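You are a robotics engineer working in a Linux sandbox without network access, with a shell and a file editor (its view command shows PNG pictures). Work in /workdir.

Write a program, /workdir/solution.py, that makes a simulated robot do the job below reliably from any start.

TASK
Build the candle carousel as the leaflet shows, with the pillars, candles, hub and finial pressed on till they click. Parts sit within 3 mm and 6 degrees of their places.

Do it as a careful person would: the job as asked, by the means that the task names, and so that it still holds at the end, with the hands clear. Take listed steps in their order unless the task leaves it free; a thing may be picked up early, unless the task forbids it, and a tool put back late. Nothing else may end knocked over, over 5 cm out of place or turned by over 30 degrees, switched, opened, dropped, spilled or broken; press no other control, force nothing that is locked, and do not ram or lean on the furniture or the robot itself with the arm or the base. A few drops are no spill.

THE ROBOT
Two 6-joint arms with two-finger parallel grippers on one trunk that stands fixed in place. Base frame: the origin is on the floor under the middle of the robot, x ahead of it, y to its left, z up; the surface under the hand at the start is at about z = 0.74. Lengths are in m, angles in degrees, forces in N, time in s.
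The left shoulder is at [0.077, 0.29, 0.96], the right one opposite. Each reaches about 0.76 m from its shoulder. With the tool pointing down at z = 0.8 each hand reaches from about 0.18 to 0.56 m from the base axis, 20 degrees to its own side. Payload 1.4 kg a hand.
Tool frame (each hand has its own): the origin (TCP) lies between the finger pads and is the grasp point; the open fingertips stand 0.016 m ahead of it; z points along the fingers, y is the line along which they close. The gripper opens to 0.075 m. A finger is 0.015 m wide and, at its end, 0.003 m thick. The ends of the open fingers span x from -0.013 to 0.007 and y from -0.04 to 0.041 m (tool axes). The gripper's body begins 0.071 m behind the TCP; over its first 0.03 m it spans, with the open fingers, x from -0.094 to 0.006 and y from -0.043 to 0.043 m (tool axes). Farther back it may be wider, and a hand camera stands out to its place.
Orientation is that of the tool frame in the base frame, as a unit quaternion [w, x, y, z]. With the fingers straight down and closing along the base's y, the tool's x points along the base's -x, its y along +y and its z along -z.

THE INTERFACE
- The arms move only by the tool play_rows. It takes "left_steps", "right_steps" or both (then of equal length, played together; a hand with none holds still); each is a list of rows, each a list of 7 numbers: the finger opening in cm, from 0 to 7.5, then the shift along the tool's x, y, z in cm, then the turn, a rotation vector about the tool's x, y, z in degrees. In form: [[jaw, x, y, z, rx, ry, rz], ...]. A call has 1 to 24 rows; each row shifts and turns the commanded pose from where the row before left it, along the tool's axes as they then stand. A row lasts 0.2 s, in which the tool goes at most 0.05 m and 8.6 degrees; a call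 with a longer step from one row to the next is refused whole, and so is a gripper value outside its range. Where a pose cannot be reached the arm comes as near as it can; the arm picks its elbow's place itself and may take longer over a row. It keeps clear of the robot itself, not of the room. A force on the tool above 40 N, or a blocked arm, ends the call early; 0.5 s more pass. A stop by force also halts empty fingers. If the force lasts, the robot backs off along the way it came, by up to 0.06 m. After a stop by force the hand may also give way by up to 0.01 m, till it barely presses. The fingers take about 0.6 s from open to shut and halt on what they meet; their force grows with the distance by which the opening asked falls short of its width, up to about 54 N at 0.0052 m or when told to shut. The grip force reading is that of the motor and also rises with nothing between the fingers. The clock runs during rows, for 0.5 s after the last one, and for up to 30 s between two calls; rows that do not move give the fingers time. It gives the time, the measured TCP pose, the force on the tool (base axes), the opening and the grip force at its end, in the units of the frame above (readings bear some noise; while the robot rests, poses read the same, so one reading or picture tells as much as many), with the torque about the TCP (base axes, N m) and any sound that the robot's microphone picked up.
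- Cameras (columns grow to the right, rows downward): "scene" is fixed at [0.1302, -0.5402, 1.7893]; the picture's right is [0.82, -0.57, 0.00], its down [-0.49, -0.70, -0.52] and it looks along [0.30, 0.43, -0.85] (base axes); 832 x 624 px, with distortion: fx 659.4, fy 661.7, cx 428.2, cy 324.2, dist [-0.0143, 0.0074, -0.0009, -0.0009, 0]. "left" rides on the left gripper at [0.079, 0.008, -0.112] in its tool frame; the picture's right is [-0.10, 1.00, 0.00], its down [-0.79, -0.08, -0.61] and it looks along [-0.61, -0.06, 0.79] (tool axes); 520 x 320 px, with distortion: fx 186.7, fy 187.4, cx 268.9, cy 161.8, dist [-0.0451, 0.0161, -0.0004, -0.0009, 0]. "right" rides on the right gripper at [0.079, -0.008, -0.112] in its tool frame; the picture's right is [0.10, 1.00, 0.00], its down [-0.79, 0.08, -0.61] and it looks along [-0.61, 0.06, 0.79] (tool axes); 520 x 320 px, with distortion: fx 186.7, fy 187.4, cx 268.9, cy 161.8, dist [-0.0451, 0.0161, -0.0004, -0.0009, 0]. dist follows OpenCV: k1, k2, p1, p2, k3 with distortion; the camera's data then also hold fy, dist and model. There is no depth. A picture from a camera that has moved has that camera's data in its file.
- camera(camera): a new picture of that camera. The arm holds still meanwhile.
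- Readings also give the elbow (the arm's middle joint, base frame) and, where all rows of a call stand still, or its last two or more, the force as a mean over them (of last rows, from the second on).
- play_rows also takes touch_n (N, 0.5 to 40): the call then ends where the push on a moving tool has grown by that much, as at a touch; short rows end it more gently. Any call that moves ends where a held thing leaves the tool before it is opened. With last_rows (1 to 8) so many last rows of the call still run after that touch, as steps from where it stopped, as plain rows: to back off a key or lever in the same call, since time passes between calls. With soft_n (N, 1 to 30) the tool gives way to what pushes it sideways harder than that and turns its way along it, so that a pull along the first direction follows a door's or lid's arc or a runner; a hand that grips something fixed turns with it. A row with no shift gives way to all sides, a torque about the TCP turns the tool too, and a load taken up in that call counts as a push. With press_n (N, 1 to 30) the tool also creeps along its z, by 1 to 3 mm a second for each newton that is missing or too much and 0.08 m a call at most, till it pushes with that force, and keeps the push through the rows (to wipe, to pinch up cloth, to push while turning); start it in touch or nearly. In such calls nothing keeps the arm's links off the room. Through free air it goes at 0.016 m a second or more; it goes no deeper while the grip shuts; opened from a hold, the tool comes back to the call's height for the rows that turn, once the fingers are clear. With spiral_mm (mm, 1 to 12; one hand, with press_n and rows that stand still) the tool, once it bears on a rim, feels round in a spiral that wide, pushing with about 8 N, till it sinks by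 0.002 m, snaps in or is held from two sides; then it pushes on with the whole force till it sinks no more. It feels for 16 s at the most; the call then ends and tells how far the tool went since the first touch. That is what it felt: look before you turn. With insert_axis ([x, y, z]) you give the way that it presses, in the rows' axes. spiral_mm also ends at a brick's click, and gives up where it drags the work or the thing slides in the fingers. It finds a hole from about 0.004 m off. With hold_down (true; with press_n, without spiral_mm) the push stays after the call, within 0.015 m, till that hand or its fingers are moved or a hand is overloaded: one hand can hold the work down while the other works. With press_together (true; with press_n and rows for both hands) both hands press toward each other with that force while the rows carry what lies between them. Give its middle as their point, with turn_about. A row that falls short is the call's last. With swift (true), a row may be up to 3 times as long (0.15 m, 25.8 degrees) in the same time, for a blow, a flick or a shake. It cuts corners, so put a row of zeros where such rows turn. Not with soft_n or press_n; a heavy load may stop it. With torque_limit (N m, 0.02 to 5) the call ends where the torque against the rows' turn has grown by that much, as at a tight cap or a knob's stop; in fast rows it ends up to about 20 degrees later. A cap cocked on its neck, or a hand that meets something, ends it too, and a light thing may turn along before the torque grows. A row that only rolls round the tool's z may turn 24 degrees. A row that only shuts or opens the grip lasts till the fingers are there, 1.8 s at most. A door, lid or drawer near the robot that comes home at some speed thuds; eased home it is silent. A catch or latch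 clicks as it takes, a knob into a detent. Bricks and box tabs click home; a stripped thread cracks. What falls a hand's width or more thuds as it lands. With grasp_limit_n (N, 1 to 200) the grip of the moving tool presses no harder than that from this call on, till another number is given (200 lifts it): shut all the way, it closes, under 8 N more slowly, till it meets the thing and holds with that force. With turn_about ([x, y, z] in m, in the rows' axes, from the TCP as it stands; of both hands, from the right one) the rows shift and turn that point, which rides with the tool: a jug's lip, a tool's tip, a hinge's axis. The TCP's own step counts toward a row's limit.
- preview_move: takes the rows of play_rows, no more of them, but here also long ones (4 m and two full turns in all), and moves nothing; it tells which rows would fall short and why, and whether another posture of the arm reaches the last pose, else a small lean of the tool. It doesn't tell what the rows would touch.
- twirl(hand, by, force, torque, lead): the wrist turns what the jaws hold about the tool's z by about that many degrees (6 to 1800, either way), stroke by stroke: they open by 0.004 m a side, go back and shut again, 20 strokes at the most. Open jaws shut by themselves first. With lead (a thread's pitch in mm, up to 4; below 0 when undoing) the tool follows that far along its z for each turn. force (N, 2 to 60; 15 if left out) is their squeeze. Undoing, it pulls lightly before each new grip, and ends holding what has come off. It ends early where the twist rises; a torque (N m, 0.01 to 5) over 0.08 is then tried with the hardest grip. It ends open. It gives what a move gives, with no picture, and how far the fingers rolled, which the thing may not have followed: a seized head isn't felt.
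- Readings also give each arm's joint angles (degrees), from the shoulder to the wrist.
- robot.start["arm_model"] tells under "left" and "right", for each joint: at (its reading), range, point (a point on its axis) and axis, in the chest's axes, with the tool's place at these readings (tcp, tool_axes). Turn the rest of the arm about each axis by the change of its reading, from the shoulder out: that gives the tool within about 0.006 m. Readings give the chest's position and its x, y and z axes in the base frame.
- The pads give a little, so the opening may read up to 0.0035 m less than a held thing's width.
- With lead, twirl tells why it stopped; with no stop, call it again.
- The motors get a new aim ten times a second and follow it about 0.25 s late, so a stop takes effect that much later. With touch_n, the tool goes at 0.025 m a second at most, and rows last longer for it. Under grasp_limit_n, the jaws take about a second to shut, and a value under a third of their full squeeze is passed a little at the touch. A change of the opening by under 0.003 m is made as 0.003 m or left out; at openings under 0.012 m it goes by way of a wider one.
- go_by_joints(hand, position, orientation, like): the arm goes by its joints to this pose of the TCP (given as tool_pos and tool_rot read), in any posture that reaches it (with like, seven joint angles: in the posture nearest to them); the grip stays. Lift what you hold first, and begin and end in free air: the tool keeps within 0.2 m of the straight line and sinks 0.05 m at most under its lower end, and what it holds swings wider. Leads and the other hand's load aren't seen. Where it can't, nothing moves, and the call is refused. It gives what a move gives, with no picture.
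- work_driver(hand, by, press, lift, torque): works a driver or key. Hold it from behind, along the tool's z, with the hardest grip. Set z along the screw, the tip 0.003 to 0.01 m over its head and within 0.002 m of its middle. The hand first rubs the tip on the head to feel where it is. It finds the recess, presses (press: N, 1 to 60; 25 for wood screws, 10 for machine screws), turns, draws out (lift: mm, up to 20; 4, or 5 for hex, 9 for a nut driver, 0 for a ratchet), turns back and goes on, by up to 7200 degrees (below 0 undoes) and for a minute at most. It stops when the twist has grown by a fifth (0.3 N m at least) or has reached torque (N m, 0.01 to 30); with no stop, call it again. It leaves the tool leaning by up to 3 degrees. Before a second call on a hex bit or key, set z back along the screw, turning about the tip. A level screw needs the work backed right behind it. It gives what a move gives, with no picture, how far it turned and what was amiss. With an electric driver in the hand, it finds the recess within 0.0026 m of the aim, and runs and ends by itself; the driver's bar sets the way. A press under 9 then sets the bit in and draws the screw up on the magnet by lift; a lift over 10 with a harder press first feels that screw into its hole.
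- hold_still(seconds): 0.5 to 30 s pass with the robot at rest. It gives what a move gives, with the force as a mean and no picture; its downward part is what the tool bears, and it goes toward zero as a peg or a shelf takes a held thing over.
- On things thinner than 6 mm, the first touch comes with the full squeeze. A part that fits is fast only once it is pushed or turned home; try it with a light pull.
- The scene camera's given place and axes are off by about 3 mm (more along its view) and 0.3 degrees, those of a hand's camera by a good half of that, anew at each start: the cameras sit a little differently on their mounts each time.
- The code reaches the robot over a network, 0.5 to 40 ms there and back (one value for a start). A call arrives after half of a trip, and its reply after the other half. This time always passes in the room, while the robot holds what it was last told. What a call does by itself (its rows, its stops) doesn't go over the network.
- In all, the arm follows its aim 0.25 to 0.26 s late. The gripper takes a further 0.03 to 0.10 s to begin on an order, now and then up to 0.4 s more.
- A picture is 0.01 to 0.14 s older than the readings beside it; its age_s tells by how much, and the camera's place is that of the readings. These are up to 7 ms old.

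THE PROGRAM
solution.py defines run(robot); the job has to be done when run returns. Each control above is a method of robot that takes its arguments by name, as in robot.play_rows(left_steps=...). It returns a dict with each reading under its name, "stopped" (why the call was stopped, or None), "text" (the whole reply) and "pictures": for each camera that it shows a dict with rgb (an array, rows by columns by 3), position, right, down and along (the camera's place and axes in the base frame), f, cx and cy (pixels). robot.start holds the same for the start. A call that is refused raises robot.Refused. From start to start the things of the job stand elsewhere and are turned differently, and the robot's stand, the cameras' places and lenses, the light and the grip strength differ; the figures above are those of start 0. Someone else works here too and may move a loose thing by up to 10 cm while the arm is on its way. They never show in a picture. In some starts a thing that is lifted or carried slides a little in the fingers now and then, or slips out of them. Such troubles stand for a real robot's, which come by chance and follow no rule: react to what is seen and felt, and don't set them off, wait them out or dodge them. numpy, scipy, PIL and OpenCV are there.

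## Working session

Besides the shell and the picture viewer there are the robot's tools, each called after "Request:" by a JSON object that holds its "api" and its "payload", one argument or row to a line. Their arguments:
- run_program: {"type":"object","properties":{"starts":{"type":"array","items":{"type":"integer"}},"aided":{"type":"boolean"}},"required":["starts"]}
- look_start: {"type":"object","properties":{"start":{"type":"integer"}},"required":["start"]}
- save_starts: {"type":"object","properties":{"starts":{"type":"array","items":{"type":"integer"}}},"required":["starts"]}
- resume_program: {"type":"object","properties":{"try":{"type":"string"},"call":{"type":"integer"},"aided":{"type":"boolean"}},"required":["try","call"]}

Start 0 reads:
t: 0.0
left_tool_pos: [0.3034, 0.138, 1.0146]
left_tool_rot: [-0.001, 0.002, 1.0, -0.003]
left_ft_force: [-0.5, -0.8, -0.6]
left_ft_torque: [0.03, -0.01, -0.02]
left_opening: 0.0751
left_finger_force: 0.1
left_joint angles: [29.3, 13.2, 0.0, 81.9, 84.8, 89.7, 29.1]
left_elbow: [0.1299, 0.261, 1.217]
right_tool_pos: [0.3081, -0.1218, 1.0023]
right_tool_rot: [-0.01, -0.002, 1.0, -0.005]
right_ft_force: [0.0, -0.8, 0.4]
right_ft_torque: [-0.04, -0.02, 0.0]
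right_opening: 0.0751
right_finger_force: 0.0
right_joint angles: [31.3, 16.8, 0.0, 80.3, 84.0, 89.9, 31.2]
right_elbow: [0.142, -0.2499, 1.2131]
chest position: [0.0001, 0.0, 0.9598]
chest axes: [[1.0, 0.0, 0.0], [0.0, 1.0, 0.0], [0.0, 0.0, 1.0]]
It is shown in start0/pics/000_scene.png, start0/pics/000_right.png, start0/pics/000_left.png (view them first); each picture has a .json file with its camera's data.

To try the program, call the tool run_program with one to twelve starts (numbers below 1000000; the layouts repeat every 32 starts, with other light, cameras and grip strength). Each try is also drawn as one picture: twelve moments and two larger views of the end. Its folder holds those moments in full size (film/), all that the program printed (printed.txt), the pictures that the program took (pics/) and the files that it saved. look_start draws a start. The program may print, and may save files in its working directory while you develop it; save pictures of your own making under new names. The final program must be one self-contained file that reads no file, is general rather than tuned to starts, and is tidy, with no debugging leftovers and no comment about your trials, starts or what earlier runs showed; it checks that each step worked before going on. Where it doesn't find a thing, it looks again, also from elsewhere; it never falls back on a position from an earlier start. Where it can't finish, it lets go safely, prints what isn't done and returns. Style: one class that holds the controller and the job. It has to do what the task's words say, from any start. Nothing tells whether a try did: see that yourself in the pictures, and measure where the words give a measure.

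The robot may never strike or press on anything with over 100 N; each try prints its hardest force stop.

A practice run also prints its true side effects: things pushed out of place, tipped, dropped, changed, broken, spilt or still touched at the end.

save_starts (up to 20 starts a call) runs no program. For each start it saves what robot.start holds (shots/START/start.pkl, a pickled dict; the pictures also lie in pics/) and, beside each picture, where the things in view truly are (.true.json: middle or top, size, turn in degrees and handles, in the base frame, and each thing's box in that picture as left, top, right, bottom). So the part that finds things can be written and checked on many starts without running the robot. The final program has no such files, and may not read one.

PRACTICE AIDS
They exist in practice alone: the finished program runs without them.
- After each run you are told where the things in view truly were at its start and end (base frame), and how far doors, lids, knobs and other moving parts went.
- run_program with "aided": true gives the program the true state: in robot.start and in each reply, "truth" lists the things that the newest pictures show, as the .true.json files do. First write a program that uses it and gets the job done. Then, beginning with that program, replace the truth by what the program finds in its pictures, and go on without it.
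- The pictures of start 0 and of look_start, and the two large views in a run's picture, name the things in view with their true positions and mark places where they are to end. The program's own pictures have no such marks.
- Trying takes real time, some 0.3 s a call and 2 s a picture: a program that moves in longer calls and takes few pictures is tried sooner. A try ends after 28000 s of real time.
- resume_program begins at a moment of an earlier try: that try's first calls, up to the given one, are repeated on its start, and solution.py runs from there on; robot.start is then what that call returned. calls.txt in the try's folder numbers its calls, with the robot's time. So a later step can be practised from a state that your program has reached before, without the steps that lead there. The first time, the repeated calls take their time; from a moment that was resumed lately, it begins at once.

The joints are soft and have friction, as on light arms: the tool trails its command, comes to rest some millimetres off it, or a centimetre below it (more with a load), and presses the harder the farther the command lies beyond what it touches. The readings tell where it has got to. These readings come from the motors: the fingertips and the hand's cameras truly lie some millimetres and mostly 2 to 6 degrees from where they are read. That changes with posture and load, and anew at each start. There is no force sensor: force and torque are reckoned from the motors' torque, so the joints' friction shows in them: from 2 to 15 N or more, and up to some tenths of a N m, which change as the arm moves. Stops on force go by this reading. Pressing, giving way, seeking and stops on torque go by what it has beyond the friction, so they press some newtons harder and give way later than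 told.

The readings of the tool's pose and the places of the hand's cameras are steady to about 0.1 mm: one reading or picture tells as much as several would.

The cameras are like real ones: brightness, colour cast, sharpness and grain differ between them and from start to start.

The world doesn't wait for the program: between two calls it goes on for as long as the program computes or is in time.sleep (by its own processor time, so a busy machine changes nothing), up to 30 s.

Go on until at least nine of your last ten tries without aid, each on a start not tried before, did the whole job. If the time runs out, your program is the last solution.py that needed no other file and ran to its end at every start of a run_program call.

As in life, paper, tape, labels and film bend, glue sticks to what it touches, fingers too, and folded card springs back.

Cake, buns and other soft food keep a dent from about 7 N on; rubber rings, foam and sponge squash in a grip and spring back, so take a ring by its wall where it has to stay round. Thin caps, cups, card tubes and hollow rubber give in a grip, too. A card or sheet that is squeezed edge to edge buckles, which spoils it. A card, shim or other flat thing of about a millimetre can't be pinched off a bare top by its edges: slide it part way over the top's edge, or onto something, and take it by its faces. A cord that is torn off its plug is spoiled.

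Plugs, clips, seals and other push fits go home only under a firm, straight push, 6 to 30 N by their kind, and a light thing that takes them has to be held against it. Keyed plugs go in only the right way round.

```bash
cd /workdir; ls -laR . | head -50; cat start0/pics/*.json; nproc; free -g; python3 -c "import cv2, scipy, numpy; print(cv2.__version__, scipy.__version__, numpy.__version__)"; pip list 2>/dev/null
```

```text
.:
total 16
drwxr-xr-x  4 agent agent 4096 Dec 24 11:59 .
drwxr-xr-x 22 root  root  4096 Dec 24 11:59 ..
drwxr-xr-x  2 agent agent 4096 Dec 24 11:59 pics
drwxr-xr-x  3 agent agent 4096 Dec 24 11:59 start0

./pics:
total 8
drwxr-xr-x 2 agent agent 4096 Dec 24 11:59 .
drwxr-xr-x 4 agent agent 4096 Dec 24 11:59 ..

./start0:
total 12
drwxr-xr-x 3 agent agent 4096 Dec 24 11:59 .
drwxr-xr-x 4 agent agent 4096 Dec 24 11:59 ..
drwxr-xr-x 2 agent agent 4096 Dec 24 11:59 pics

./start0/pics:
total 1316
drwxr-xr-x 2 agent agent   4096 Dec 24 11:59 .
drwxr-xr-x 3 agent agent   4096 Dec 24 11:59 ..
-rw-r--r-- 1 agent agent    280 Jan  1  1970 000_left.json
-rw-r--r-- 1 agent agent 275024 Jan  1  1970 000_left.png
-rw-r--r-- 1 agent agent    279 Jan  1  1970 000_right.json
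-rw-r--r-- 1 agent agent 258127 Jan  1  1970 000_right.png
-rw-r--r-- 1 agent agent    279 Jan  1  1970 000_scene.json
-rw-r--r-- 1 agent agent 783817 Jan  1  1970 000_scene.png
{"position": [0.2241, 0.1466, 1.1271], "right": [0.1018, 0.9948, -0.0062], "down": [0.7877, -0.0767, 0.6113], "along": [0.6076, -0.0671, -0.7914], "f": 186.7, "cx": 268.9, "cy": 161.8, "fy": 187.4, "dist": [-0.0451, 0.0161, -0.0004, -0.0009, 0], "model": "radial", "age_s": 0.115}{"position": [0.2322, -0.1289, 1.1165], "right": [-0.0997, 0.995, -0.0077], "down": [0.7982, 0.0846, 0.5964], "along": [0.5941, 0.0533, -0.8026], "f": 186.7, "cx": 268.9, "cy": 161.8, "fy": 187.4, "dist": [-0.0451, 0.0161, -0.0004, -0.0009, 0], "model": "radial", "age_s": 0.083}{"position": [0.1302, -0.5402, 1.7893], "right": [0.8213, -0.5705, 0.0], "down": [-0.4866, -0.7005, -0.5221], "along": [0.2979, 0.4288, -0.8529], "f": 659.4, "cx": 428.2, "cy": 324.2, "fy": 661.7, "dist": [-0.0143, 0.0074, -0.0009, -0.0009, 0], "model": "radial", "age_s": 0.086}2
               total        used        free      shared  buff/cache   available
Mem:               3           0           3           0           0           3
Swap:              0           0           0
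4.12.0 1.16.1 2.3.5
```

View /workdir/start0/pics/000_scene.png

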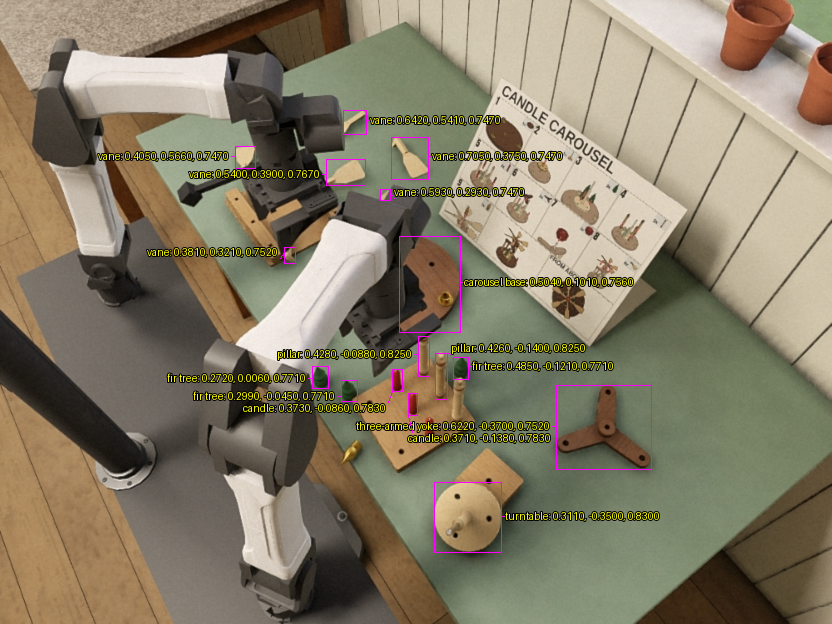

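View /workdir/start0/pics/000_right.png

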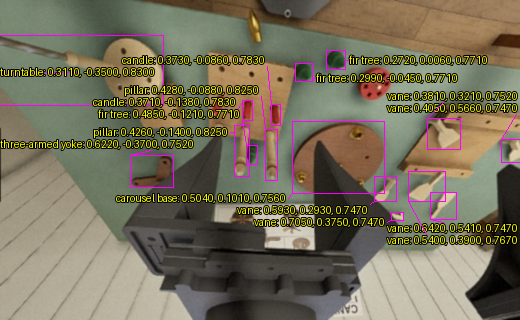

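View /workdir/start0/pics/000_left.png

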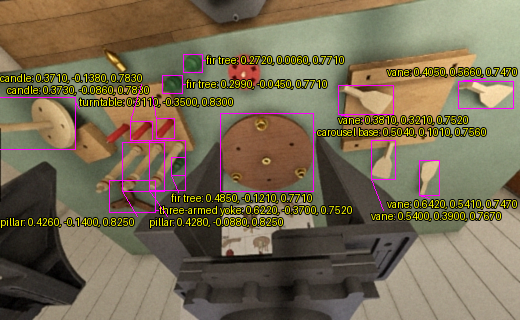

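Request:
{"api": "save_starts", "payload": {
  "starts": [0,1,2,3,4,5,6,7,8,9,10,11,12,13,14,15]
}}

```text
shots/0: start.pkl, pics/000_scene.true.json, pics/000_right.true.json, pics/000_left.true.json
shots/1: start.pkl, pics/000_scene.true.json, pics/000_right.true.json, pics/000_left.true.json
shots/2: start.pkl, pics/000_scene.true.json, pics/000_right.true.json, pics/000_left.true.json
shots/3: start.pkl, pics/000_scene.true.json, pics/000_right.true.json, pics/000_left.true.json
shots/4: start.pkl, pics/000_scene.true.json, pics/000_right.true.json, pics/000_left.true.json
shots/5: start.pkl, pics/000_scene.true.json, pics/000_right.true.json, pics/000_left.true.json
shots/6: start.pkl, pics/000_scene.true.json, pics/000_right.true.json, pics/000_left.true.json
shots/7: start.pkl, pics/000_scene.true.json, pics/000_right.true.json, pics/000_left.true.json
shots/8: start.pkl, pics/000_scene.true.json, pics/000_right.true.json, pics/000_left.true.json
shots/9: start.pkl, pics/000_scene.true.json, pics/000_right.true.json, pics/000_left.true.json
shots/10: start.pkl, pics/000_scene.true.json, pics/000_right.true.json, pics/000_left.true.json
shots/11: start.pkl, pics/000_scene.true.json, pics/000_right.true.json, pics/000_left.true.json
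shots/12: start.pkl, pics/000_scene.true.json, pics/000_right.true.json, pics/000_left.true.json
shots/13: start.pkl, pics/000_scene.true.json, pics/000_right.true.json, pics/000_left.true.json
shots/14: start.pkl, pics/000_scene.true.json, pics/000_right.true.json, pics/000_left.true.json
shots/15: start.pkl, pics/000_scene.true.json, pics/000_right.true.json, pics/000_left.true.json
```

Request:
{"api": "look_start", "payload": {
  "start": 1
}}

```text
t: 0.0
left_tool_pos: [0.2922, 0.1618, 1.0145]
left_tool_rot: [0.0, -0.001, 1.0, -0.003]
left_ft_force: [0.0, -0.5, -0.2]
left_ft_torque: [-0.01, 0.02, 0.02]
left_opening: 0.075
left_finger_force: 0.1
left_joint angles: [26.4, 8.3, 0.0, 87.8, 83.7, 89.6, 26.4]
left_elbow: [0.112, 0.2741, 1.221]
right_tool_pos: [0.3042, -0.1365, 0.9645]
right_tool_rot: [-0.002, -0.001, 1.0, 0.002]
right_ft_force: [-0.2, 0.0, 0.1]
right_ft_torque: [-0.01, 0.01, 0.02]
right_opening: 0.075
right_finger_force: 0.0
right_joint angles: [29.4, 13.1, 0.0, 93.6, 73.4, 89.8, 29.3]
right_elbow: [0.1301, -0.261, 1.2169]
chest position: [0.0001, 0.0001, 0.9601]
chest axes: [[1.0, 0.0004, 0.0], [-0.0004, 1.0, 0.0], [0.0, 0.0, 1.0]]
pictures: runs/002_start1/pics/000_scene.png, runs/002_start1/pics/000_right.png, runs/002_start1/pics/000_left.png
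```

Request:
{"api": "save_starts", "payload": {
  "starts": [16,17,18,19,20,21,22,23,24,25,26,27,28,29,30,31]
}}

```text
shots/16: start.pkl, pics/000_scene.true.json, pics/000_right.true.json, pics/000_left.true.json
shots/17: start.pkl, pics/000_scene.true.json, pics/000_right.true.json, pics/000_left.true.json
shots/18: start.pkl, pics/000_scene.true.json, pics/000_right.true.json, pics/000_left.true.json
shots/19: start.pkl, pics/000_scene.true.json, pics/000_right.true.json, pics/000_left.true.json
shots/20: start.pkl, pics/000_scene.true.json, pics/000_right.true.json, pics/000_left.true.json
shots/21: start.pkl, pics/000_scene.true.json, pics/000_right.true.json, pics/000_left.true.json
shots/22: start.pkl, pics/000_scene.true.json, pics/000_right.true.json, pics/000_left.true.json
shots/23: start.pkl, pics/000_scene.true.json, pics/000_right.true.json, pics/000_left.true.json
shots/24: start.pkl, pics/000_scene.true.json, pics/000_right.true.json, pics/000_left.true.json
shots/25: start.pkl, pics/000_scene.true.json, pics/000_right.true.json, pics/000_left.true.json
shots/26: start.pkl, pics/000_scene.true.json, pics/000_right.true.json, pics/000_left.true.json
shots/27: start.pkl, pics/000_scene.true.json, pics/000_right.true.json, pics/000_left.true.json
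shots/28: start.pkl, pics/000_scene.true.json, pics/000_right.true.json, pics/000_left.true.json
shots/29: start.pkl, pics/000_scene.true.json, pics/000_right.true.json, pics/000_left.true.json
shots/30: start.pkl, pics/000_scene.true.json, pics/000_right.true.json, pics/000_left.true.json
shots/31: start.pkl, pics/000_scene.true.json, pics/000_right.true.json, pics/000_left.true.json
```

```bash
cd /workdir; ls -R shots/0 runs; for c in scene left right; do python3 -c "
import json
d=json.load(open('shots/0/pics/000_$c.true.json'))
print(type(d))
for x in (d if isinstance(d,list) else d.items()): print(x)
"; done; python3 -c "
import pickle
d=pickle.load(open('shots/0/start.pkl','rb'))
for k,v in d.items():
    if k=='pictures':
        for c,p in v.items(): print(c,{a:(b if a!='rgb' else b.shape) for a,b in p.items()})
    else: print(k,':',v)
"
```

```text
runs:
002_start1

runs/002_start1:
pics

runs/002_start1/pics:
000_left.json
000_left.png
000_right.json
000_right.png
000_scene.json
000_scene.png

shots/0:
pics
start.pkl

shots/0/pics:
000_left.json
000_left.png
000_left.true.json
000_right.json
000_right.png
000_right.true.json
000_scene.json
000_scene.png
000_scene.true.json
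<class 'dict'>
('time_s', 0.0)
('things', [{'name': 'carousel base', 'centre': [0.504, 0.101, 0.756], 'size': [0.23, 0.23, 0.032], 'yaw': -93.0, 'tilt': 0, 'foot_top_z': [0.74, 0.772], 'box': [399, 236, 460, 332]}, {'name': 'turntable', 'centre': [0.311, -0.35, 0.83], 'size': [0.104, 0.104, 0.197], 'yaw': -70.0, 'tilt': 25, 'foot_top_z': [0.716, 0.944], 'box': [434, 482, 501, 552]}, {'name': 'fir tree', 'centre': [0.485, -0.121, 0.771], 'size': [0.026, 0.026, 0.063], 'yaw': -172.0, 'tilt': 0, 'foot_top_z': [0.74, 0.803], 'box': [453, 357, 468, 379]}, {'name': 'fir tree', 'centre': [0.272, 0.006, 0.771], 'size': [0.026, 0.026, 0.063], 'yaw': 43.0, 'tilt': 0, 'foot_top_z': [0.74, 0.803], 'box': [312, 366, 328, 388]}, {'name': 'fir tree', 'centre': [0.299, -0.045, 0.771], 'size': [0.026, 0.026, 0.063], 'yaw': -175.0, 'tilt': 0, 'foot_top_z': [0.74, 0.803], 'box': [341, 380, 357, 401]}, {'name': 'three-armed yoke', 'centre': [0.622, -0.37, 0.752], 'size': [0.154, 0.137, 0.025], 'yaw': -167.0, 'tilt': 0, 'foot_top_z': [0.74, 0.765], 'box': [556, 385, 651, 469]}, {'name': 'vane', 'centre': [0.405, 0.566, 0.747], 'size': [0.113, 0.039, 0.031], 'yaw': 64.0, 'tilt': 31, 'foot_top_z': [0.716, 0.778], 'box': [235, 146, 255, 168]}, {'name': 'vane', 'centre': [0.381, 0.321, 0.752], 'size': [0.113, 0.039, 0.031], 'yaw': 61.0, 'tilt': 30, 'foot_top_z': [0.724, 0.78], 'box': [284, 247, 295, 263]}, {'name': 'vane', 'centre': [0.593, 0.293, 0.747], 'size': [0.113, 0.039, 0.031], 'yaw': 10.0, 'tilt': 31, 'foot_top_z': [0.716, 0.778], 'box': [380, 189, 390, 200]}, {'name': 'vane', 'centre': [0.642, 0.541, 0.747], 'size': [0.113, 0.039, 0.031], 'yaw': -177.0, 'tilt': 31, 'foot_top_z': [0.716, 0.778], 'box': [343, 110, 366, 134]}, {'name': 'vane', 'centre': [0.54, 0.39, 0.767], 'size': [0.113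, 0.039, 0.031], 'yaw': 0.0, 'tilt': 2, 'foot_top_z': [0.749, 0.784], 'box': [326, 159, 365, 185]}, {'name': 'vane', 'centre': [0.705, 0.375, 0.747], 'size': [0.113, 0.039, 0.031], 'yaw': -95.0, 'tilt': 31, 'foot_top_z': [0.716, 0.778], 'box': [391, 137, 428, 179]}, {'name': 'pillar', 'centre': [0.428, -0.088, 0.825], 'size': [0.017, 0.017, 0.15], 'yaw': -92.0, 'tilt': 0, 'foot_top_z': [0.75, 0.9], 'box': [418, 336, 429, 376]}, {'name': 'candle', 'centre': [0.373, -0.086, 0.783], 'size': [0.014, 0.014, 0.074], 'yaw': -92.0, 'tilt': 0, 'foot_top_z': [0.746, 0.82], 'box': [392, 369, 402, 391]}, {'name': 'pillar', 'centre': [0.426, -0.14, 0.825], 'size': [0.017, 0.017, 0.15], 'yaw': -92.0, 'tilt': 0, 'foot_top_z': [0.75, 0.9], 'box': [435, 353, 447, 399]}, {'name': 'candle', 'centre': [0.371, -0.138, 0.783], 'size': [0.014, 0.014, 0.074], 'yaw': -92.0, 'tilt': 0, 'foot_top_z': [0.746, 0.82], 'box': [408, 393, 417, 415]}])
<class 'dict'>
('time_s', 0.0)
('things', [{'name': 'carousel base', 'centre': [0.504, 0.101, 0.756], 'size': [0.23, 0.23, 0.032], 'yaw': -93.0, 'tilt': 0, 'foot_top_z': [0.74, 0.772], 'box': [220, 113, 313, 191]}, {'name': 'turntable', 'centre': [0.311, -0.35, 0.83], 'size': [0.104, 0.104, 0.197], 'yaw': -70.0, 'tilt': 25, 'foot_top_z': [0.716, 0.944], 'box': [-1, 97, 75, 149]}, {'name': 'fir tree', 'centre': [0.485, -0.121, 0.771], 'size': [0.026, 0.026, 0.063], 'yaw': -172.0, 'tilt': 0, 'foot_top_z': [0.74, 0.803], 'box': [171, 157, 185, 175]}, {'name': 'fir tree', 'centre': [0.272, 0.006, 0.771], 'size': [0.026, 0.026, 0.063], 'yaw': 43.0, 'tilt': 0, 'foot_top_z': [0.74, 0.803], 'box': [183, 54, 202, 72]}, {'name': 'fir tree', 'centre': [0.299, -0.045, 0.771], 'size': [0.026, 0.026, 0.063], 'yaw': -175.0, 'tilt': 0, 'foot_top_z': [0.74, 0.803], 'box':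 [162, 75, 182, 93]}, {'name': 'three-armed yoke', 'centre': [0.622, -0.37, 0.752], 'size': [0.154, 0.137, 0.025], 'yaw': -167.0, 'tilt': 0, 'foot_top_z': [0.74, 0.765], 'box': [109, 180, 155, 212]}, {'name': 'vane', 'centre': [0.405, 0.566, 0.747], 'size': [0.113, 0.039, 0.031], 'yaw': 64.0, 'tilt': 31, 'foot_top_z': [0.716, 0.778], 'box': [458, 81, 513, 108]}, {'name': 'vane', 'centre': [0.381, 0.321, 0.752], 'size': [0.113, 0.039, 0.031], 'yaw': 61.0, 'tilt': 30, 'foot_top_z': [0.724, 0.78], 'box': [338, 85, 393, 114]}, {'name': 'vane', 'centre': [0.593, 0.293, 0.747], 'size': [0.113, 0.039, 0.031], 'yaw': 10.0, 'tilt': 31, 'foot_top_z': [0.716, 0.778]}, {'name': 'vane', 'centre': [0.642, 0.541, 0.747], 'size': [0.113, 0.039, 0.031], 'yaw': -177.0, 'tilt': 31, 'foot_top_z': [0.716, 0.778], 'box': [419, 160, 439, 195]}, {'name': 'vane', 'centre': [0.54, 0.39, 0.767], 'size': [0.113, 0.039, 0.031], 'yaw': 0.0, 'tilt': 2, 'foot_top_z': [0.749, 0.784], 'box': [371, 140, 395, 179]}, {'name': 'vane', 'centre': [0.705, 0.375, 0.747], 'size': [0.113, 0.039, 0.031], 'yaw': -95.0, 'tilt': 31, 'foot_top_z': [0.716, 0.778]}, {'name': 'pillar', 'centre': [0.428, -0.088, 0.825], 'size': [0.017, 0.017, 0.15], 'yaw': -92.0, 'tilt': 0, 'foot_top_z': [0.75, 0.9], 'box': [149, 140, 185, 190]}, {'name': 'candle', 'centre': [0.373, -0.086, 0.783], 'size': [0.014, 0.014, 0.074], 'yaw': -92.0, 'tilt': 0, 'foot_top_z': [0.746, 0.82], 'box': [156, 118, 174, 138]}, {'name': 'pillar', 'centre': [0.426, -0.14, 0.825], 'size': [0.017, 0.017, 0.15], 'yaw': -92.0, 'tilt': 0, 'foot_top_z': [0.75, 0.9], 'box': [122, 142, 164, 191]}, {'name': 'candle', 'centre': [0.371, -0.138, 0.783], 'size': [0.014, 0.014, 0.074], 'yaw': -92.0, 'tilt': 0, 'foot_top_z': [0.746, 0.82], 'box': [130, 121, 152, 140]}])
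<class 'dict'>
('time_s', 0.0)
('things', [{'name': 'carousel base', 'centre': [0.504, 0.101, 0.756], 'size': [0.23, 0.23, 0.032], 'yaw': -93.0, 'tilt': 0, 'foot_top_z': [0.74, 0.772], 'box': [292, 121, 384, 193]}, {'name': 'turntable', 'centre': [0.311, -0.35, 0.83], 'size': [0.104, 0.104, 0.197], 'yaw': -70.0, 'tilt': 25, 'foot_top_z': [0.716, 0.944], 'box': [-4, 35, 163, 105]}, {'name': 'fir tree', 'centre': [0.485, -0.121, 0.771], 'size': [0.026, 0.026, 0.063], 'yaw': -172.0, 'tilt': 0, 'foot_top_z': [0.74, 0.803], 'box': [246, 145, 257, 164]}, {'name': 'fir tree', 'centre': [0.272, 0.006, 0.771], 'size': [0.026, 0.026, 0.063], 'yaw': 43.0, 'tilt': 0, 'foot_top_z': [0.74, 0.803], 'box': [326, 50, 345, 69]}, {'name': 'fir tree', 'centre': [0.299, -0.045, 0.771], 'size': [0.026, 0.026, 0.063], 'yaw': -175.0, 'tilt': 0, 'foot_top_z': [0.74, 0.803], 'box': [295, 63, 312, 81]}, {'name': 'three-armed yoke', 'centre': [0.622, -0.37, 0.752], 'size': [0.154, 0.137, 0.025], 'yaw': -167.0, 'tilt': 0, 'foot_top_z': [0.74, 0.765], 'box': [130, 155, 173, 187]}, {'name': 'vane', 'centre': [0.405, 0.566, 0.747], 'size': [0.113, 0.039, 0.031], 'yaw': 64.0, 'tilt': 31, 'foot_top_z': [0.716, 0.778], 'box': [501, 139, 531, 162]}, {'name': 'vane', 'centre': [0.381, 0.321, 0.752], 'size': [0.113, 0.039, 0.031], 'yaw': 61.0, 'tilt': 30, 'foot_top_z': [0.724, 0.78], 'box': [427, 118, 460, 149]}, {'name': 'vane', 'centre': [0.593, 0.293, 0.747], 'size': [0.113, 0.039, 0.031], 'yaw': 10.0, 'tilt': 31, 'foot_top_z': [0.716, 0.778], 'box': [374, 176, 396, 201]}, {'name': 'vane', 'centre': [0.642, 0.541, 0.747], 'size': [0.113, 0.039, 0.031], 'yaw': -177.0, 'tilt': 31, 'foot_top_z': [0.716, 0.778], 'box': [430, 192, 456, 219]}, {'name': 'vane', 'centre': [0.54, 0.39, 0.767], 'size': [0.113, 0.039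, 0.031], 'yaw': 0.0, 'tilt': 2, 'foot_top_z': [0.749, 0.784], 'box': [408, 171, 445, 201]}, {'name': 'vane', 'centre': [0.705, 0.375, 0.747], 'size': [0.113, 0.039, 0.031], 'yaw': -95.0, 'tilt': 31, 'foot_top_z': [0.716, 0.778], 'box': [391, 212, 403, 220]}, {'name': 'pillar', 'centre': [0.428, -0.088, 0.825], 'size': [0.017, 0.017, 0.15], 'yaw': -92.0, 'tilt': 0, 'foot_top_z': [0.75, 0.9], 'box': [265, 129, 277, 180]}, {'name': 'candle', 'centre': [0.373, -0.086, 0.783], 'size': [0.014, 0.014, 0.074], 'yaw': -92.0, 'tilt': 0, 'foot_top_z': [0.746, 0.82], 'box': [271, 104, 280, 125]}, {'name': 'pillar', 'centre': [0.426, -0.14, 0.825], 'size': [0.017, 0.017, 0.15], 'yaw': -92.0, 'tilt': 0, 'foot_top_z': [0.75, 0.9], 'box': [234, 125, 249, 176]}, {'name': 'candle', 'centre': [0.371, -0.138, 0.783], 'size': [0.014, 0.014, 0.074], 'yaw': -92.0, 'tilt': 0, 'foot_top_z': [0.746, 0.82], 'box': [242, 100, 252, 120]}])
stopped : None
text : t: 0.0
left_tool_pos: [0.3034, 0.138, 1.0146]
left_tool_rot: [-0.001, 0.002, 1.0, -0.003]
left_ft_force: [-0.5, -0.8, -0.6]
left_ft_torque: [0.03, -0.01, -0.02]
left_opening: 0.0751
left_finger_force: 0.1
left_joint angles: [29.3, 13.2, 0.0, 81.9, 84.8, 89.7, 29.1]
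left_elbow: [0.1299, 0.261, 1.217]
right_tool_pos: [0.3081, -0.1218, 1.0023]
right_tool_rot: [-0.01, -0.002, 1.0, -0.005]
right_ft_force: [0.0, -0.8, 0.4]
right_ft_torque: [-0.04, -0.02, 0.0]
right_opening: 0.0751
right_finger_force: 0.0
right_joint angles: [31.3, 16.8, 0.0, 80.3, 84.0, 89.9, 31.2]
right_elbow: [0.142, -0.2499, 1.2131]
chest position: [0.0001, 0.0, 0.9598]
chest axes: [[1.0, 0.0, 0.0], [0.0, 1.0, 0.0], [0.0, 0.0, 1.0]]
t : 0.0
left_tool_pos : [0.3034, 0.138, 1.0146]
left_tool_rot : [-0.001, 0.002, 1.0, -0.003]
left_ft_force : [-0.5, -0.8, -0.6]
left_ft_torque : [0.03, -0.01, -0.02]
left_opening : 0.0751
left_finger_force : 0.1
left_joint angles : [29.3, 13.2, 0.0, 81.9, 84.8, 89.7, 29.1]
left_elbow : [0.1299, 0.261, 1.217]
right_tool_pos : [0.3081, -0.1218, 1.0023]
right_tool_rot : [-0.01, -0.002, 1.0, -0.005]
right_ft_force : [0.0, -0.8, 0.4]
right_ft_torque : [-0.04, -0.02, 0.0]
right_opening : 0.0751
right_finger_force : 0.0
right_joint angles : [31.3, 16.8, 0.0, 80.3, 84.0, 89.9, 31.2]
right_elbow : [0.142, -0.2499, 1.2131]
chest position : [0.0001, 0.0, 0.9598]
chest axes : [[1.0, 0.0, 0.0], [0.0, 1.0, 0.0], [0.0, 0.0, 1.0]]
scene {'position': array([ 0.1302, -0.5402,  1.7893]), 'right': array([ 0.8213, -0.5705,  0.    ]), 'down': array([-0.4866, -0.7005, -0.5221]), 'along': array([ 0.2979,  0.4288, -0.8529]), 'f': 659.4, 'cx': 428.2, 'cy': 324.2, 'fy': 661.7, 'dist': array([-0.0143,  0.0074, -0.0009, -0.0009,  0.    ]), 'model': 'radial', 'age_s': 0.086, 'rgb': (624, 832, 3)}
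right {'position': array([ 0.2322, -0.1289,  1.1165]), 'right': array([-0.0997,  0.995 , -0.0077]), 'down': array([0.7982, 0.0846, 0.5964]), 'along': array([ 0.5941,  0.0533, -0.8026]), 'f': 186.7, 'cx': 268.9, 'cy': 161.8, 'fy': 187.4, 'dist': array([-0.0451,  0.0161, -0.0004, -0.0009,  0.    ]), 'model': 'radial', 'age_s': 0.083, 'rgb': (320, 520, 3)}
left {'position': array([0.2241, 0.1466, 1.1271]), 'right': array([ 0.1018,  0.9948, -0.0062]), 'down': array([ 0.7877, -0.0767,  0.6113]), 'along': array([ 0.6076, -0.0671, -0.7914]), 'f': 186.7, 'cx': 268.9, 'cy': 161.8, 'fy': 187.4, 'dist': array([-0.0451,  0.0161, -0.0004, -0.0009,  0.    ]), 'model': 'radial', 'age_s': 0.115, 'rgb': (320, 520, 3)}
arm_model : {'left': {'at': [29.32, 13.22, 0.0, 81.9, 84.79, 89.71, 29.12], 'range': [[-148.0, 173.0], [-88.0, 118.0], [0.0, 0.0], [2.0, 175.0], [-88.0, 88.0], [2.0, 178.0], [-118.0, 118.0]], 'point': [[0.06, 0.3, -0.0409], [0.0774, 0.2902, 0.0], [0.0774, 0.2902, 0.0], [0.1301, 0.2606, 0.257], [0.3475, 0.1385, 0.2949], [0.3821, 0.1191, 0.2209], [0.3476, 0.1383, 0.1856]], 'axis': [[0.0, 0.0, -1.0], [0.4897, 0.8719, 0.0], [0.0, 0.0, 0.0], [0.4897, 0.8719, 0.0], [0.4897, 0.8719, 0.0], [0.8719, -0.4897, 0.0015], [0.0012, 0.0051, 1.0]], 'slides': [False, False, False, False, False, False, False], 'tcp': [0.3034, 0.1378, 0.0546], 'tool_axes': [[-1.0, 0.0035, 0.0012], [0.0035, 1.0, -0.0051], [-0.0012, -0.0051, -1.0]]}, 'right': {'at': [31.33, 16.85, 0.0, 80.3, 84.0, 89.86, 31.17], 'range': [[-148.0, 173.0], [-88.0, 118.0], [0.0, 0.0], [2.0, 175.0], [-88.0, 88.0], [2.0, 178.0], [-118.0, 118.0]], 'point': [[0.06, -0.3, -0.0409], [0.0771, -0.2896, 0.0], [0.0771, -0.2896, 0.0], [0.1424, -0.2498, 0.2527], [0.3565, -0.1195, 0.2817], [0.3889, -0.0998, 0.2069], [0.3545, -0.1206, 0.1724]],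 'axis': [[0.0, 0.0, 1.0], [-0.52, 0.8542, 0.0], [0.0, 0.0, 0.0], [-0.52, 0.8542, 0.0], [-0.52, 0.8542, 0.0], [-0.854, -0.5199, 0.0201], [-0.0184, -0.0083, -0.9998]], 'slides': [False, False, False, False, False, False, False], 'tcp': [0.3081, -0.1218, 0.0423], 'tool_axes': [[-0.9998, -0.0027, 0.0184], [-0.0029, 1.0, -0.0083], [-0.0184, -0.0083, -0.9998]]}}
```

View /workdir/runs/002_start1/pics/000_scene.png

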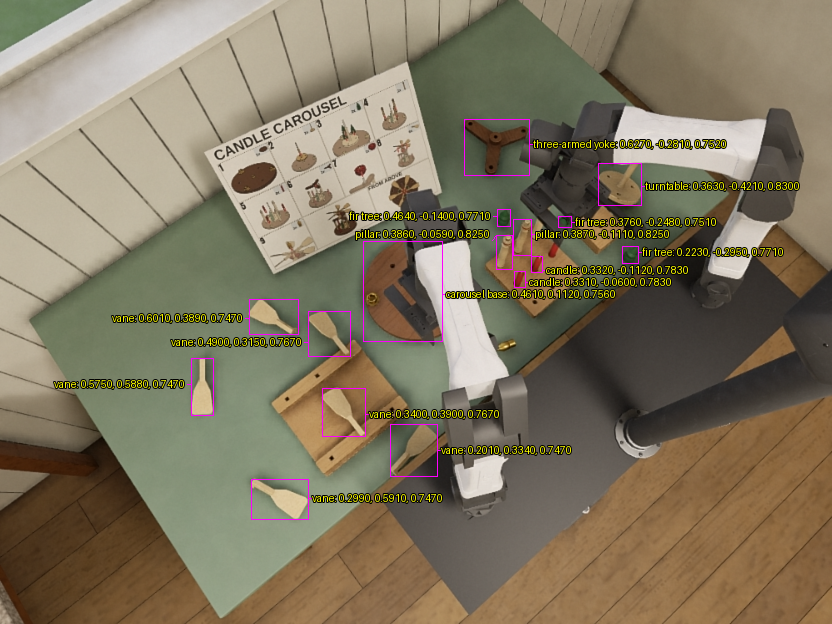

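```bash
cd /workdir; mkdir -p v; cat > mont.py <<'E'
import sys,cv2,numpy as np
def mont(files,out,cols=3,scale=1.0):
    ims=[cv2.imread(f) for f in files]
    ims=[cv2.resize(i,None,fx=scale,fy=scale,interpolation=cv2.INTER_AREA if scale<1 else cv2.INTER_CUBIC) for i in ims]
    h=max(i.shape[0] for i in ims);w=max(i.shape[1] for i in ims)
    rows=(len(ims)+cols-1)//cols
    M=np.zeros((rows*h,cols*w,3),np.uint8)
    for k,i in enumerate(ims):
        M[k//cols*h:k//cols*h+i.shape[0],k%cols*w:k%cols*w+i.shape[1]]=i
        cv2.putText(M,'/'.join(files[k].split('/')[-3:])[-34:],(k%cols*w+3,k//cols*h+12),0,0.4,(0,255,255),1)
    cv2.imwrite(out,M)
if __name__=='__main__':
    mont(sys.argv[4:],sys.argv[1],int(sys.argv[2]),float(sys.argv[3]))
E
python3 - <<'E'
import pickle,cv2
for s in range(32):
    d=pickle.load(open(f'/workdir/shots/{s}/start.pkl','rb'))
    p=d['pictures']['scene']
    print(s,p['position'],p['along'],p['f'],d['pictures']['left']['f'],d['chest position'],d['left_tool_pos'],d['right_tool_pos'])
E
python3 mont.py v/m.png 2 1 shots/{2,3,4,5}/pics/000_scene.png
```

```text
0 [ 0.1302 -0.5402  1.7893] [ 0.2979  0.4288 -0.8529] 659.4 186.7 [0.0001, 0.0, 0.9598] [0.3034, 0.138, 1.0146] [0.3081, -0.1218, 1.0023]
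1 [0.1013 0.376  1.9119] [ 0.231  -0.1889 -0.9545] 578.7 186.7 [0.0001, 0.0001, 0.9601] [0.2922, 0.1618, 1.0145] [0.3042, -0.1365, 0.9645]
2 [0.1395 0.2402 1.9572] [ 0.2251 -0.1657 -0.9601] 674.8 186.7 [0.0003, 0.0, 0.96] [0.3081, 0.1274, 0.965] [0.2994, -0.1471, 0.9641]
3 [-0.0707  1.3364  2.0147] [ 0.284  -0.7038 -0.6512] 847.1 186.7 [-0.0001, -0.0001, 0.9599] [0.2697, 0.0438, 0.9652] [0.3424, -0.1967, 0.9642]
4 [0.2656 0.0532 1.9336] [ 0.1865 -0.065  -0.9803] 609.6 186.7 [-0.0001, 0.0001, 0.9599] [0.2851, 0.4286, 0.9641] [0.358, -0.215, 0.9641]
5 [0.1765 0.1728 1.8967] [ 0.1787 -0.1522 -0.9721] 599.2 186.7 [0.0001, 0.0002, 0.9601] [0.2738, 0.0069, 0.9657] [0.2863, -0.2713, 0.9649]
6 [-0.0358  0.0839  2.2548] [ 0.3043 -0.0218 -0.9523] 847.1 186.7 [-0.0002, 0.0001, 0.96] [0.2897, 0.1653, 0.993] [0.2755, -0.4407, 0.9625]
7 [0.206 0.373 1.895] [ 0.1183 -0.303  -0.9456] 484.7 186.7 [-0.0, 0.0001, 0.96] [0.3149, 0.1052, 0.9642] [0.25, -0.4747, 0.9636]
8 [ 0.1204 -0.1019  1.9363] [ 0.2551  0.0642 -0.9648] 629.2 186.7 [0.0, -0.0001, 0.9602] [0.2946, 0.1587, 0.9898] [0.2705, -0.4561, 0.9635]
9 [0.2286 0.2708 1.9154] [ 0.2149 -0.1861 -0.9588] 682.7 186.7 [-0.0, 0.0001, 0.96] [0.3164, 0.1014, 0.9645] [0.3348, -0.2103, 0.9641]
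10 [-0.3367 -0.9774  2.1974] [ 0.4019  0.5265 -0.7492] 847.1 186.7 [-0.0001, 0.0001, 0.96] [0.3253, 0.2211, 0.9638] [0.2705, -0.0349, 0.9643]
11 [0.2163 0.1788 1.9561] [ 0.1427 -0.1465 -0.9789] 568.0 186.7 [-0.0, -0.0, 0.9601] [0.2695, 0.0481, 0.9652] [0.3169, -0.2317, 0.9658]
12 [0.1727 0.1216 1.9228] [ 0.2226 -0.1279 -0.9665] 657.6 186.7 [-0.0, -0.0, 0.9599] [0.3047, 0.135, 0.965] [0.2499, -0.473, 1.0101]
13 [-0.182  -0.7567  1.9996] [ 0.3328  0.5038 -0.7972] 847.1 186.7 [0.0001, -0.0, 0.96] [0.2507, 0.1059, 1.0249] [0.3032, -0.1404, 0.9644]
14 [ 0.2907 -0.854   1.4168] [ 0.2204  0.7745 -0.5929] 640.1 186.7 [-0.0, 0.0001, 0.9599] [0.2684, 0.0471, 0.9906] [0.3633, -0.235, 0.9643]
15 [0.0553 0.3302 2.2314] [ 0.2159 -0.2375 -0.9471] 785.5 186.7 [-0.0001, -0.0, 0.9601] [0.3071, 0.382, 0.9649] [0.3081, -0.3488, 1.0306]
16 [ 0.2678 -0.038   1.9659] [ 0.1479 -0.0247 -0.9887] 643.9 186.7 [-0.0001, -0.0001, 0.9601] [0.2669, 0.0661, 0.9647] [0.2427, -0.4862, 1.0292]
17 [0.1941 0.0941 1.9104] [ 0.2238 -0.0855 -0.9709] 641.8 186.7 [0.0001, -0.0, 0.9599] [0.3351, 0.2104, 0.9644] [0.2706, -0.4493, 1.0131]
18 [0.1576 0.1908 1.859 ] [ 0.2681 -0.1769 -0.947 ] 740.2 186.7 [0.0, 0.0, 0.9601] [0.2701, 0.0443, 0.9982] [0.3609, -0.227, 0.964]
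19 [-0.0061 -0.0316  2.2766] [ 0.303   0.0157 -0.9529] 847.1 186.7 [0.0, -0.0, 0.96] [0.2624, 0.075, 1.0081] [0.2362, -0.4905, 0.9636]
20 [0.2175 0.1014 1.9367] [ 0.2134 -0.0394 -0.9762] 641.2 186.7 [-0.0001, -0.0001, 0.9599] [0.3396, 0.2035, 0.9626] [0.2874, -0.4231, 0.9629]
21 [-0.1402  0.2965  2.2135] [ 0.3296 -0.204  -0.9218] 847.1 186.7 [-0.0002, 0.0, 0.9598] [0.267, 0.0526, 0.9655] [0.3577, -0.2369, 0.9642]
22 [-0.3272 -1.0264  2.2004] [ 0.3933  0.5016 -0.7705] 847.1 186.7 [0.0001, 0.0, 0.9603] [0.2593, 0.0841, 1.0175] [0.351, -0.1809, 0.964]
23 [0.1193 1.007  1.2665] [ 0.3029 -0.8474 -0.436 ] 764.1 186.7 [-0.0001, 0.0, 0.9599] [0.2575, 0.0945, 1.0088] [0.2991, -0.1489, 0.9644]
24 [0.2037 0.2083 1.9628] [ 0.2775 -0.1819 -0.9433] 727.5 186.7 [0.0001, 0.0001, 0.9601] [0.265, 0.0648, 0.9659] [0.3084, -0.2464, 0.9644]
25 [0.2513 0.2482 1.949 ] [ 0.1406 -0.199  -0.9699] 557.0 186.7 [0.0001, 0.0001, 0.9599] [0.261, 0.4608, 1.02] [0.2595, -0.4622, 0.9945]
26 [0.0631 0.0773 2.243 ] [ 0.2633 -0.0167 -0.9646] 834.3 186.7 [-0.0, 0.0, 0.9599] [0.302, 0.1381, 0.9647] [0.276, -0.4481, 0.9636]
27 [0.1619 0.2117 1.8807] [ 0.1126 -0.1969 -0.9739] 646.6 186.7 [-0.0001, -0.0001, 0.9602] [0.2713, 0.0313, 0.9656] [0.3327, -0.2122, 0.986]
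28 [0.1582 0.0402 1.9314] [ 0.1659 -0.0713 -0.9836] 661.3 186.7 [0.0001, 0.0001, 0.9598] [0.3257, 0.0858, 0.9633] [0.346, -0.1888, 0.9608]
29 [-0.0131  0.1427  2.2517] [ 0.2997 -0.1105 -0.9476] 847.1 186.7 [-0.0001, -0.0001, 0.9599] [0.3086, 0.1257, 0.9646] [0.2509, -0.4779, 0.9637]
30 [ 0.3163 -0.4146  1.8344] [ 0.1208  0.2546 -0.9595] 601.9 186.7 [0.0001, 0.0, 0.9601] [0.2634, 0.0741, 1.0005] [0.2293, -0.4967, 1.003]
31 [ 0.0827 -0.0322  1.9163] [ 0.2827  0.0476 -0.958 ] 670.5 186.7 [0.0001, 0.0003, 0.96] [0.2576, 0.4657, 0.9973] [0.2666, -0.461, 0.9625]
```

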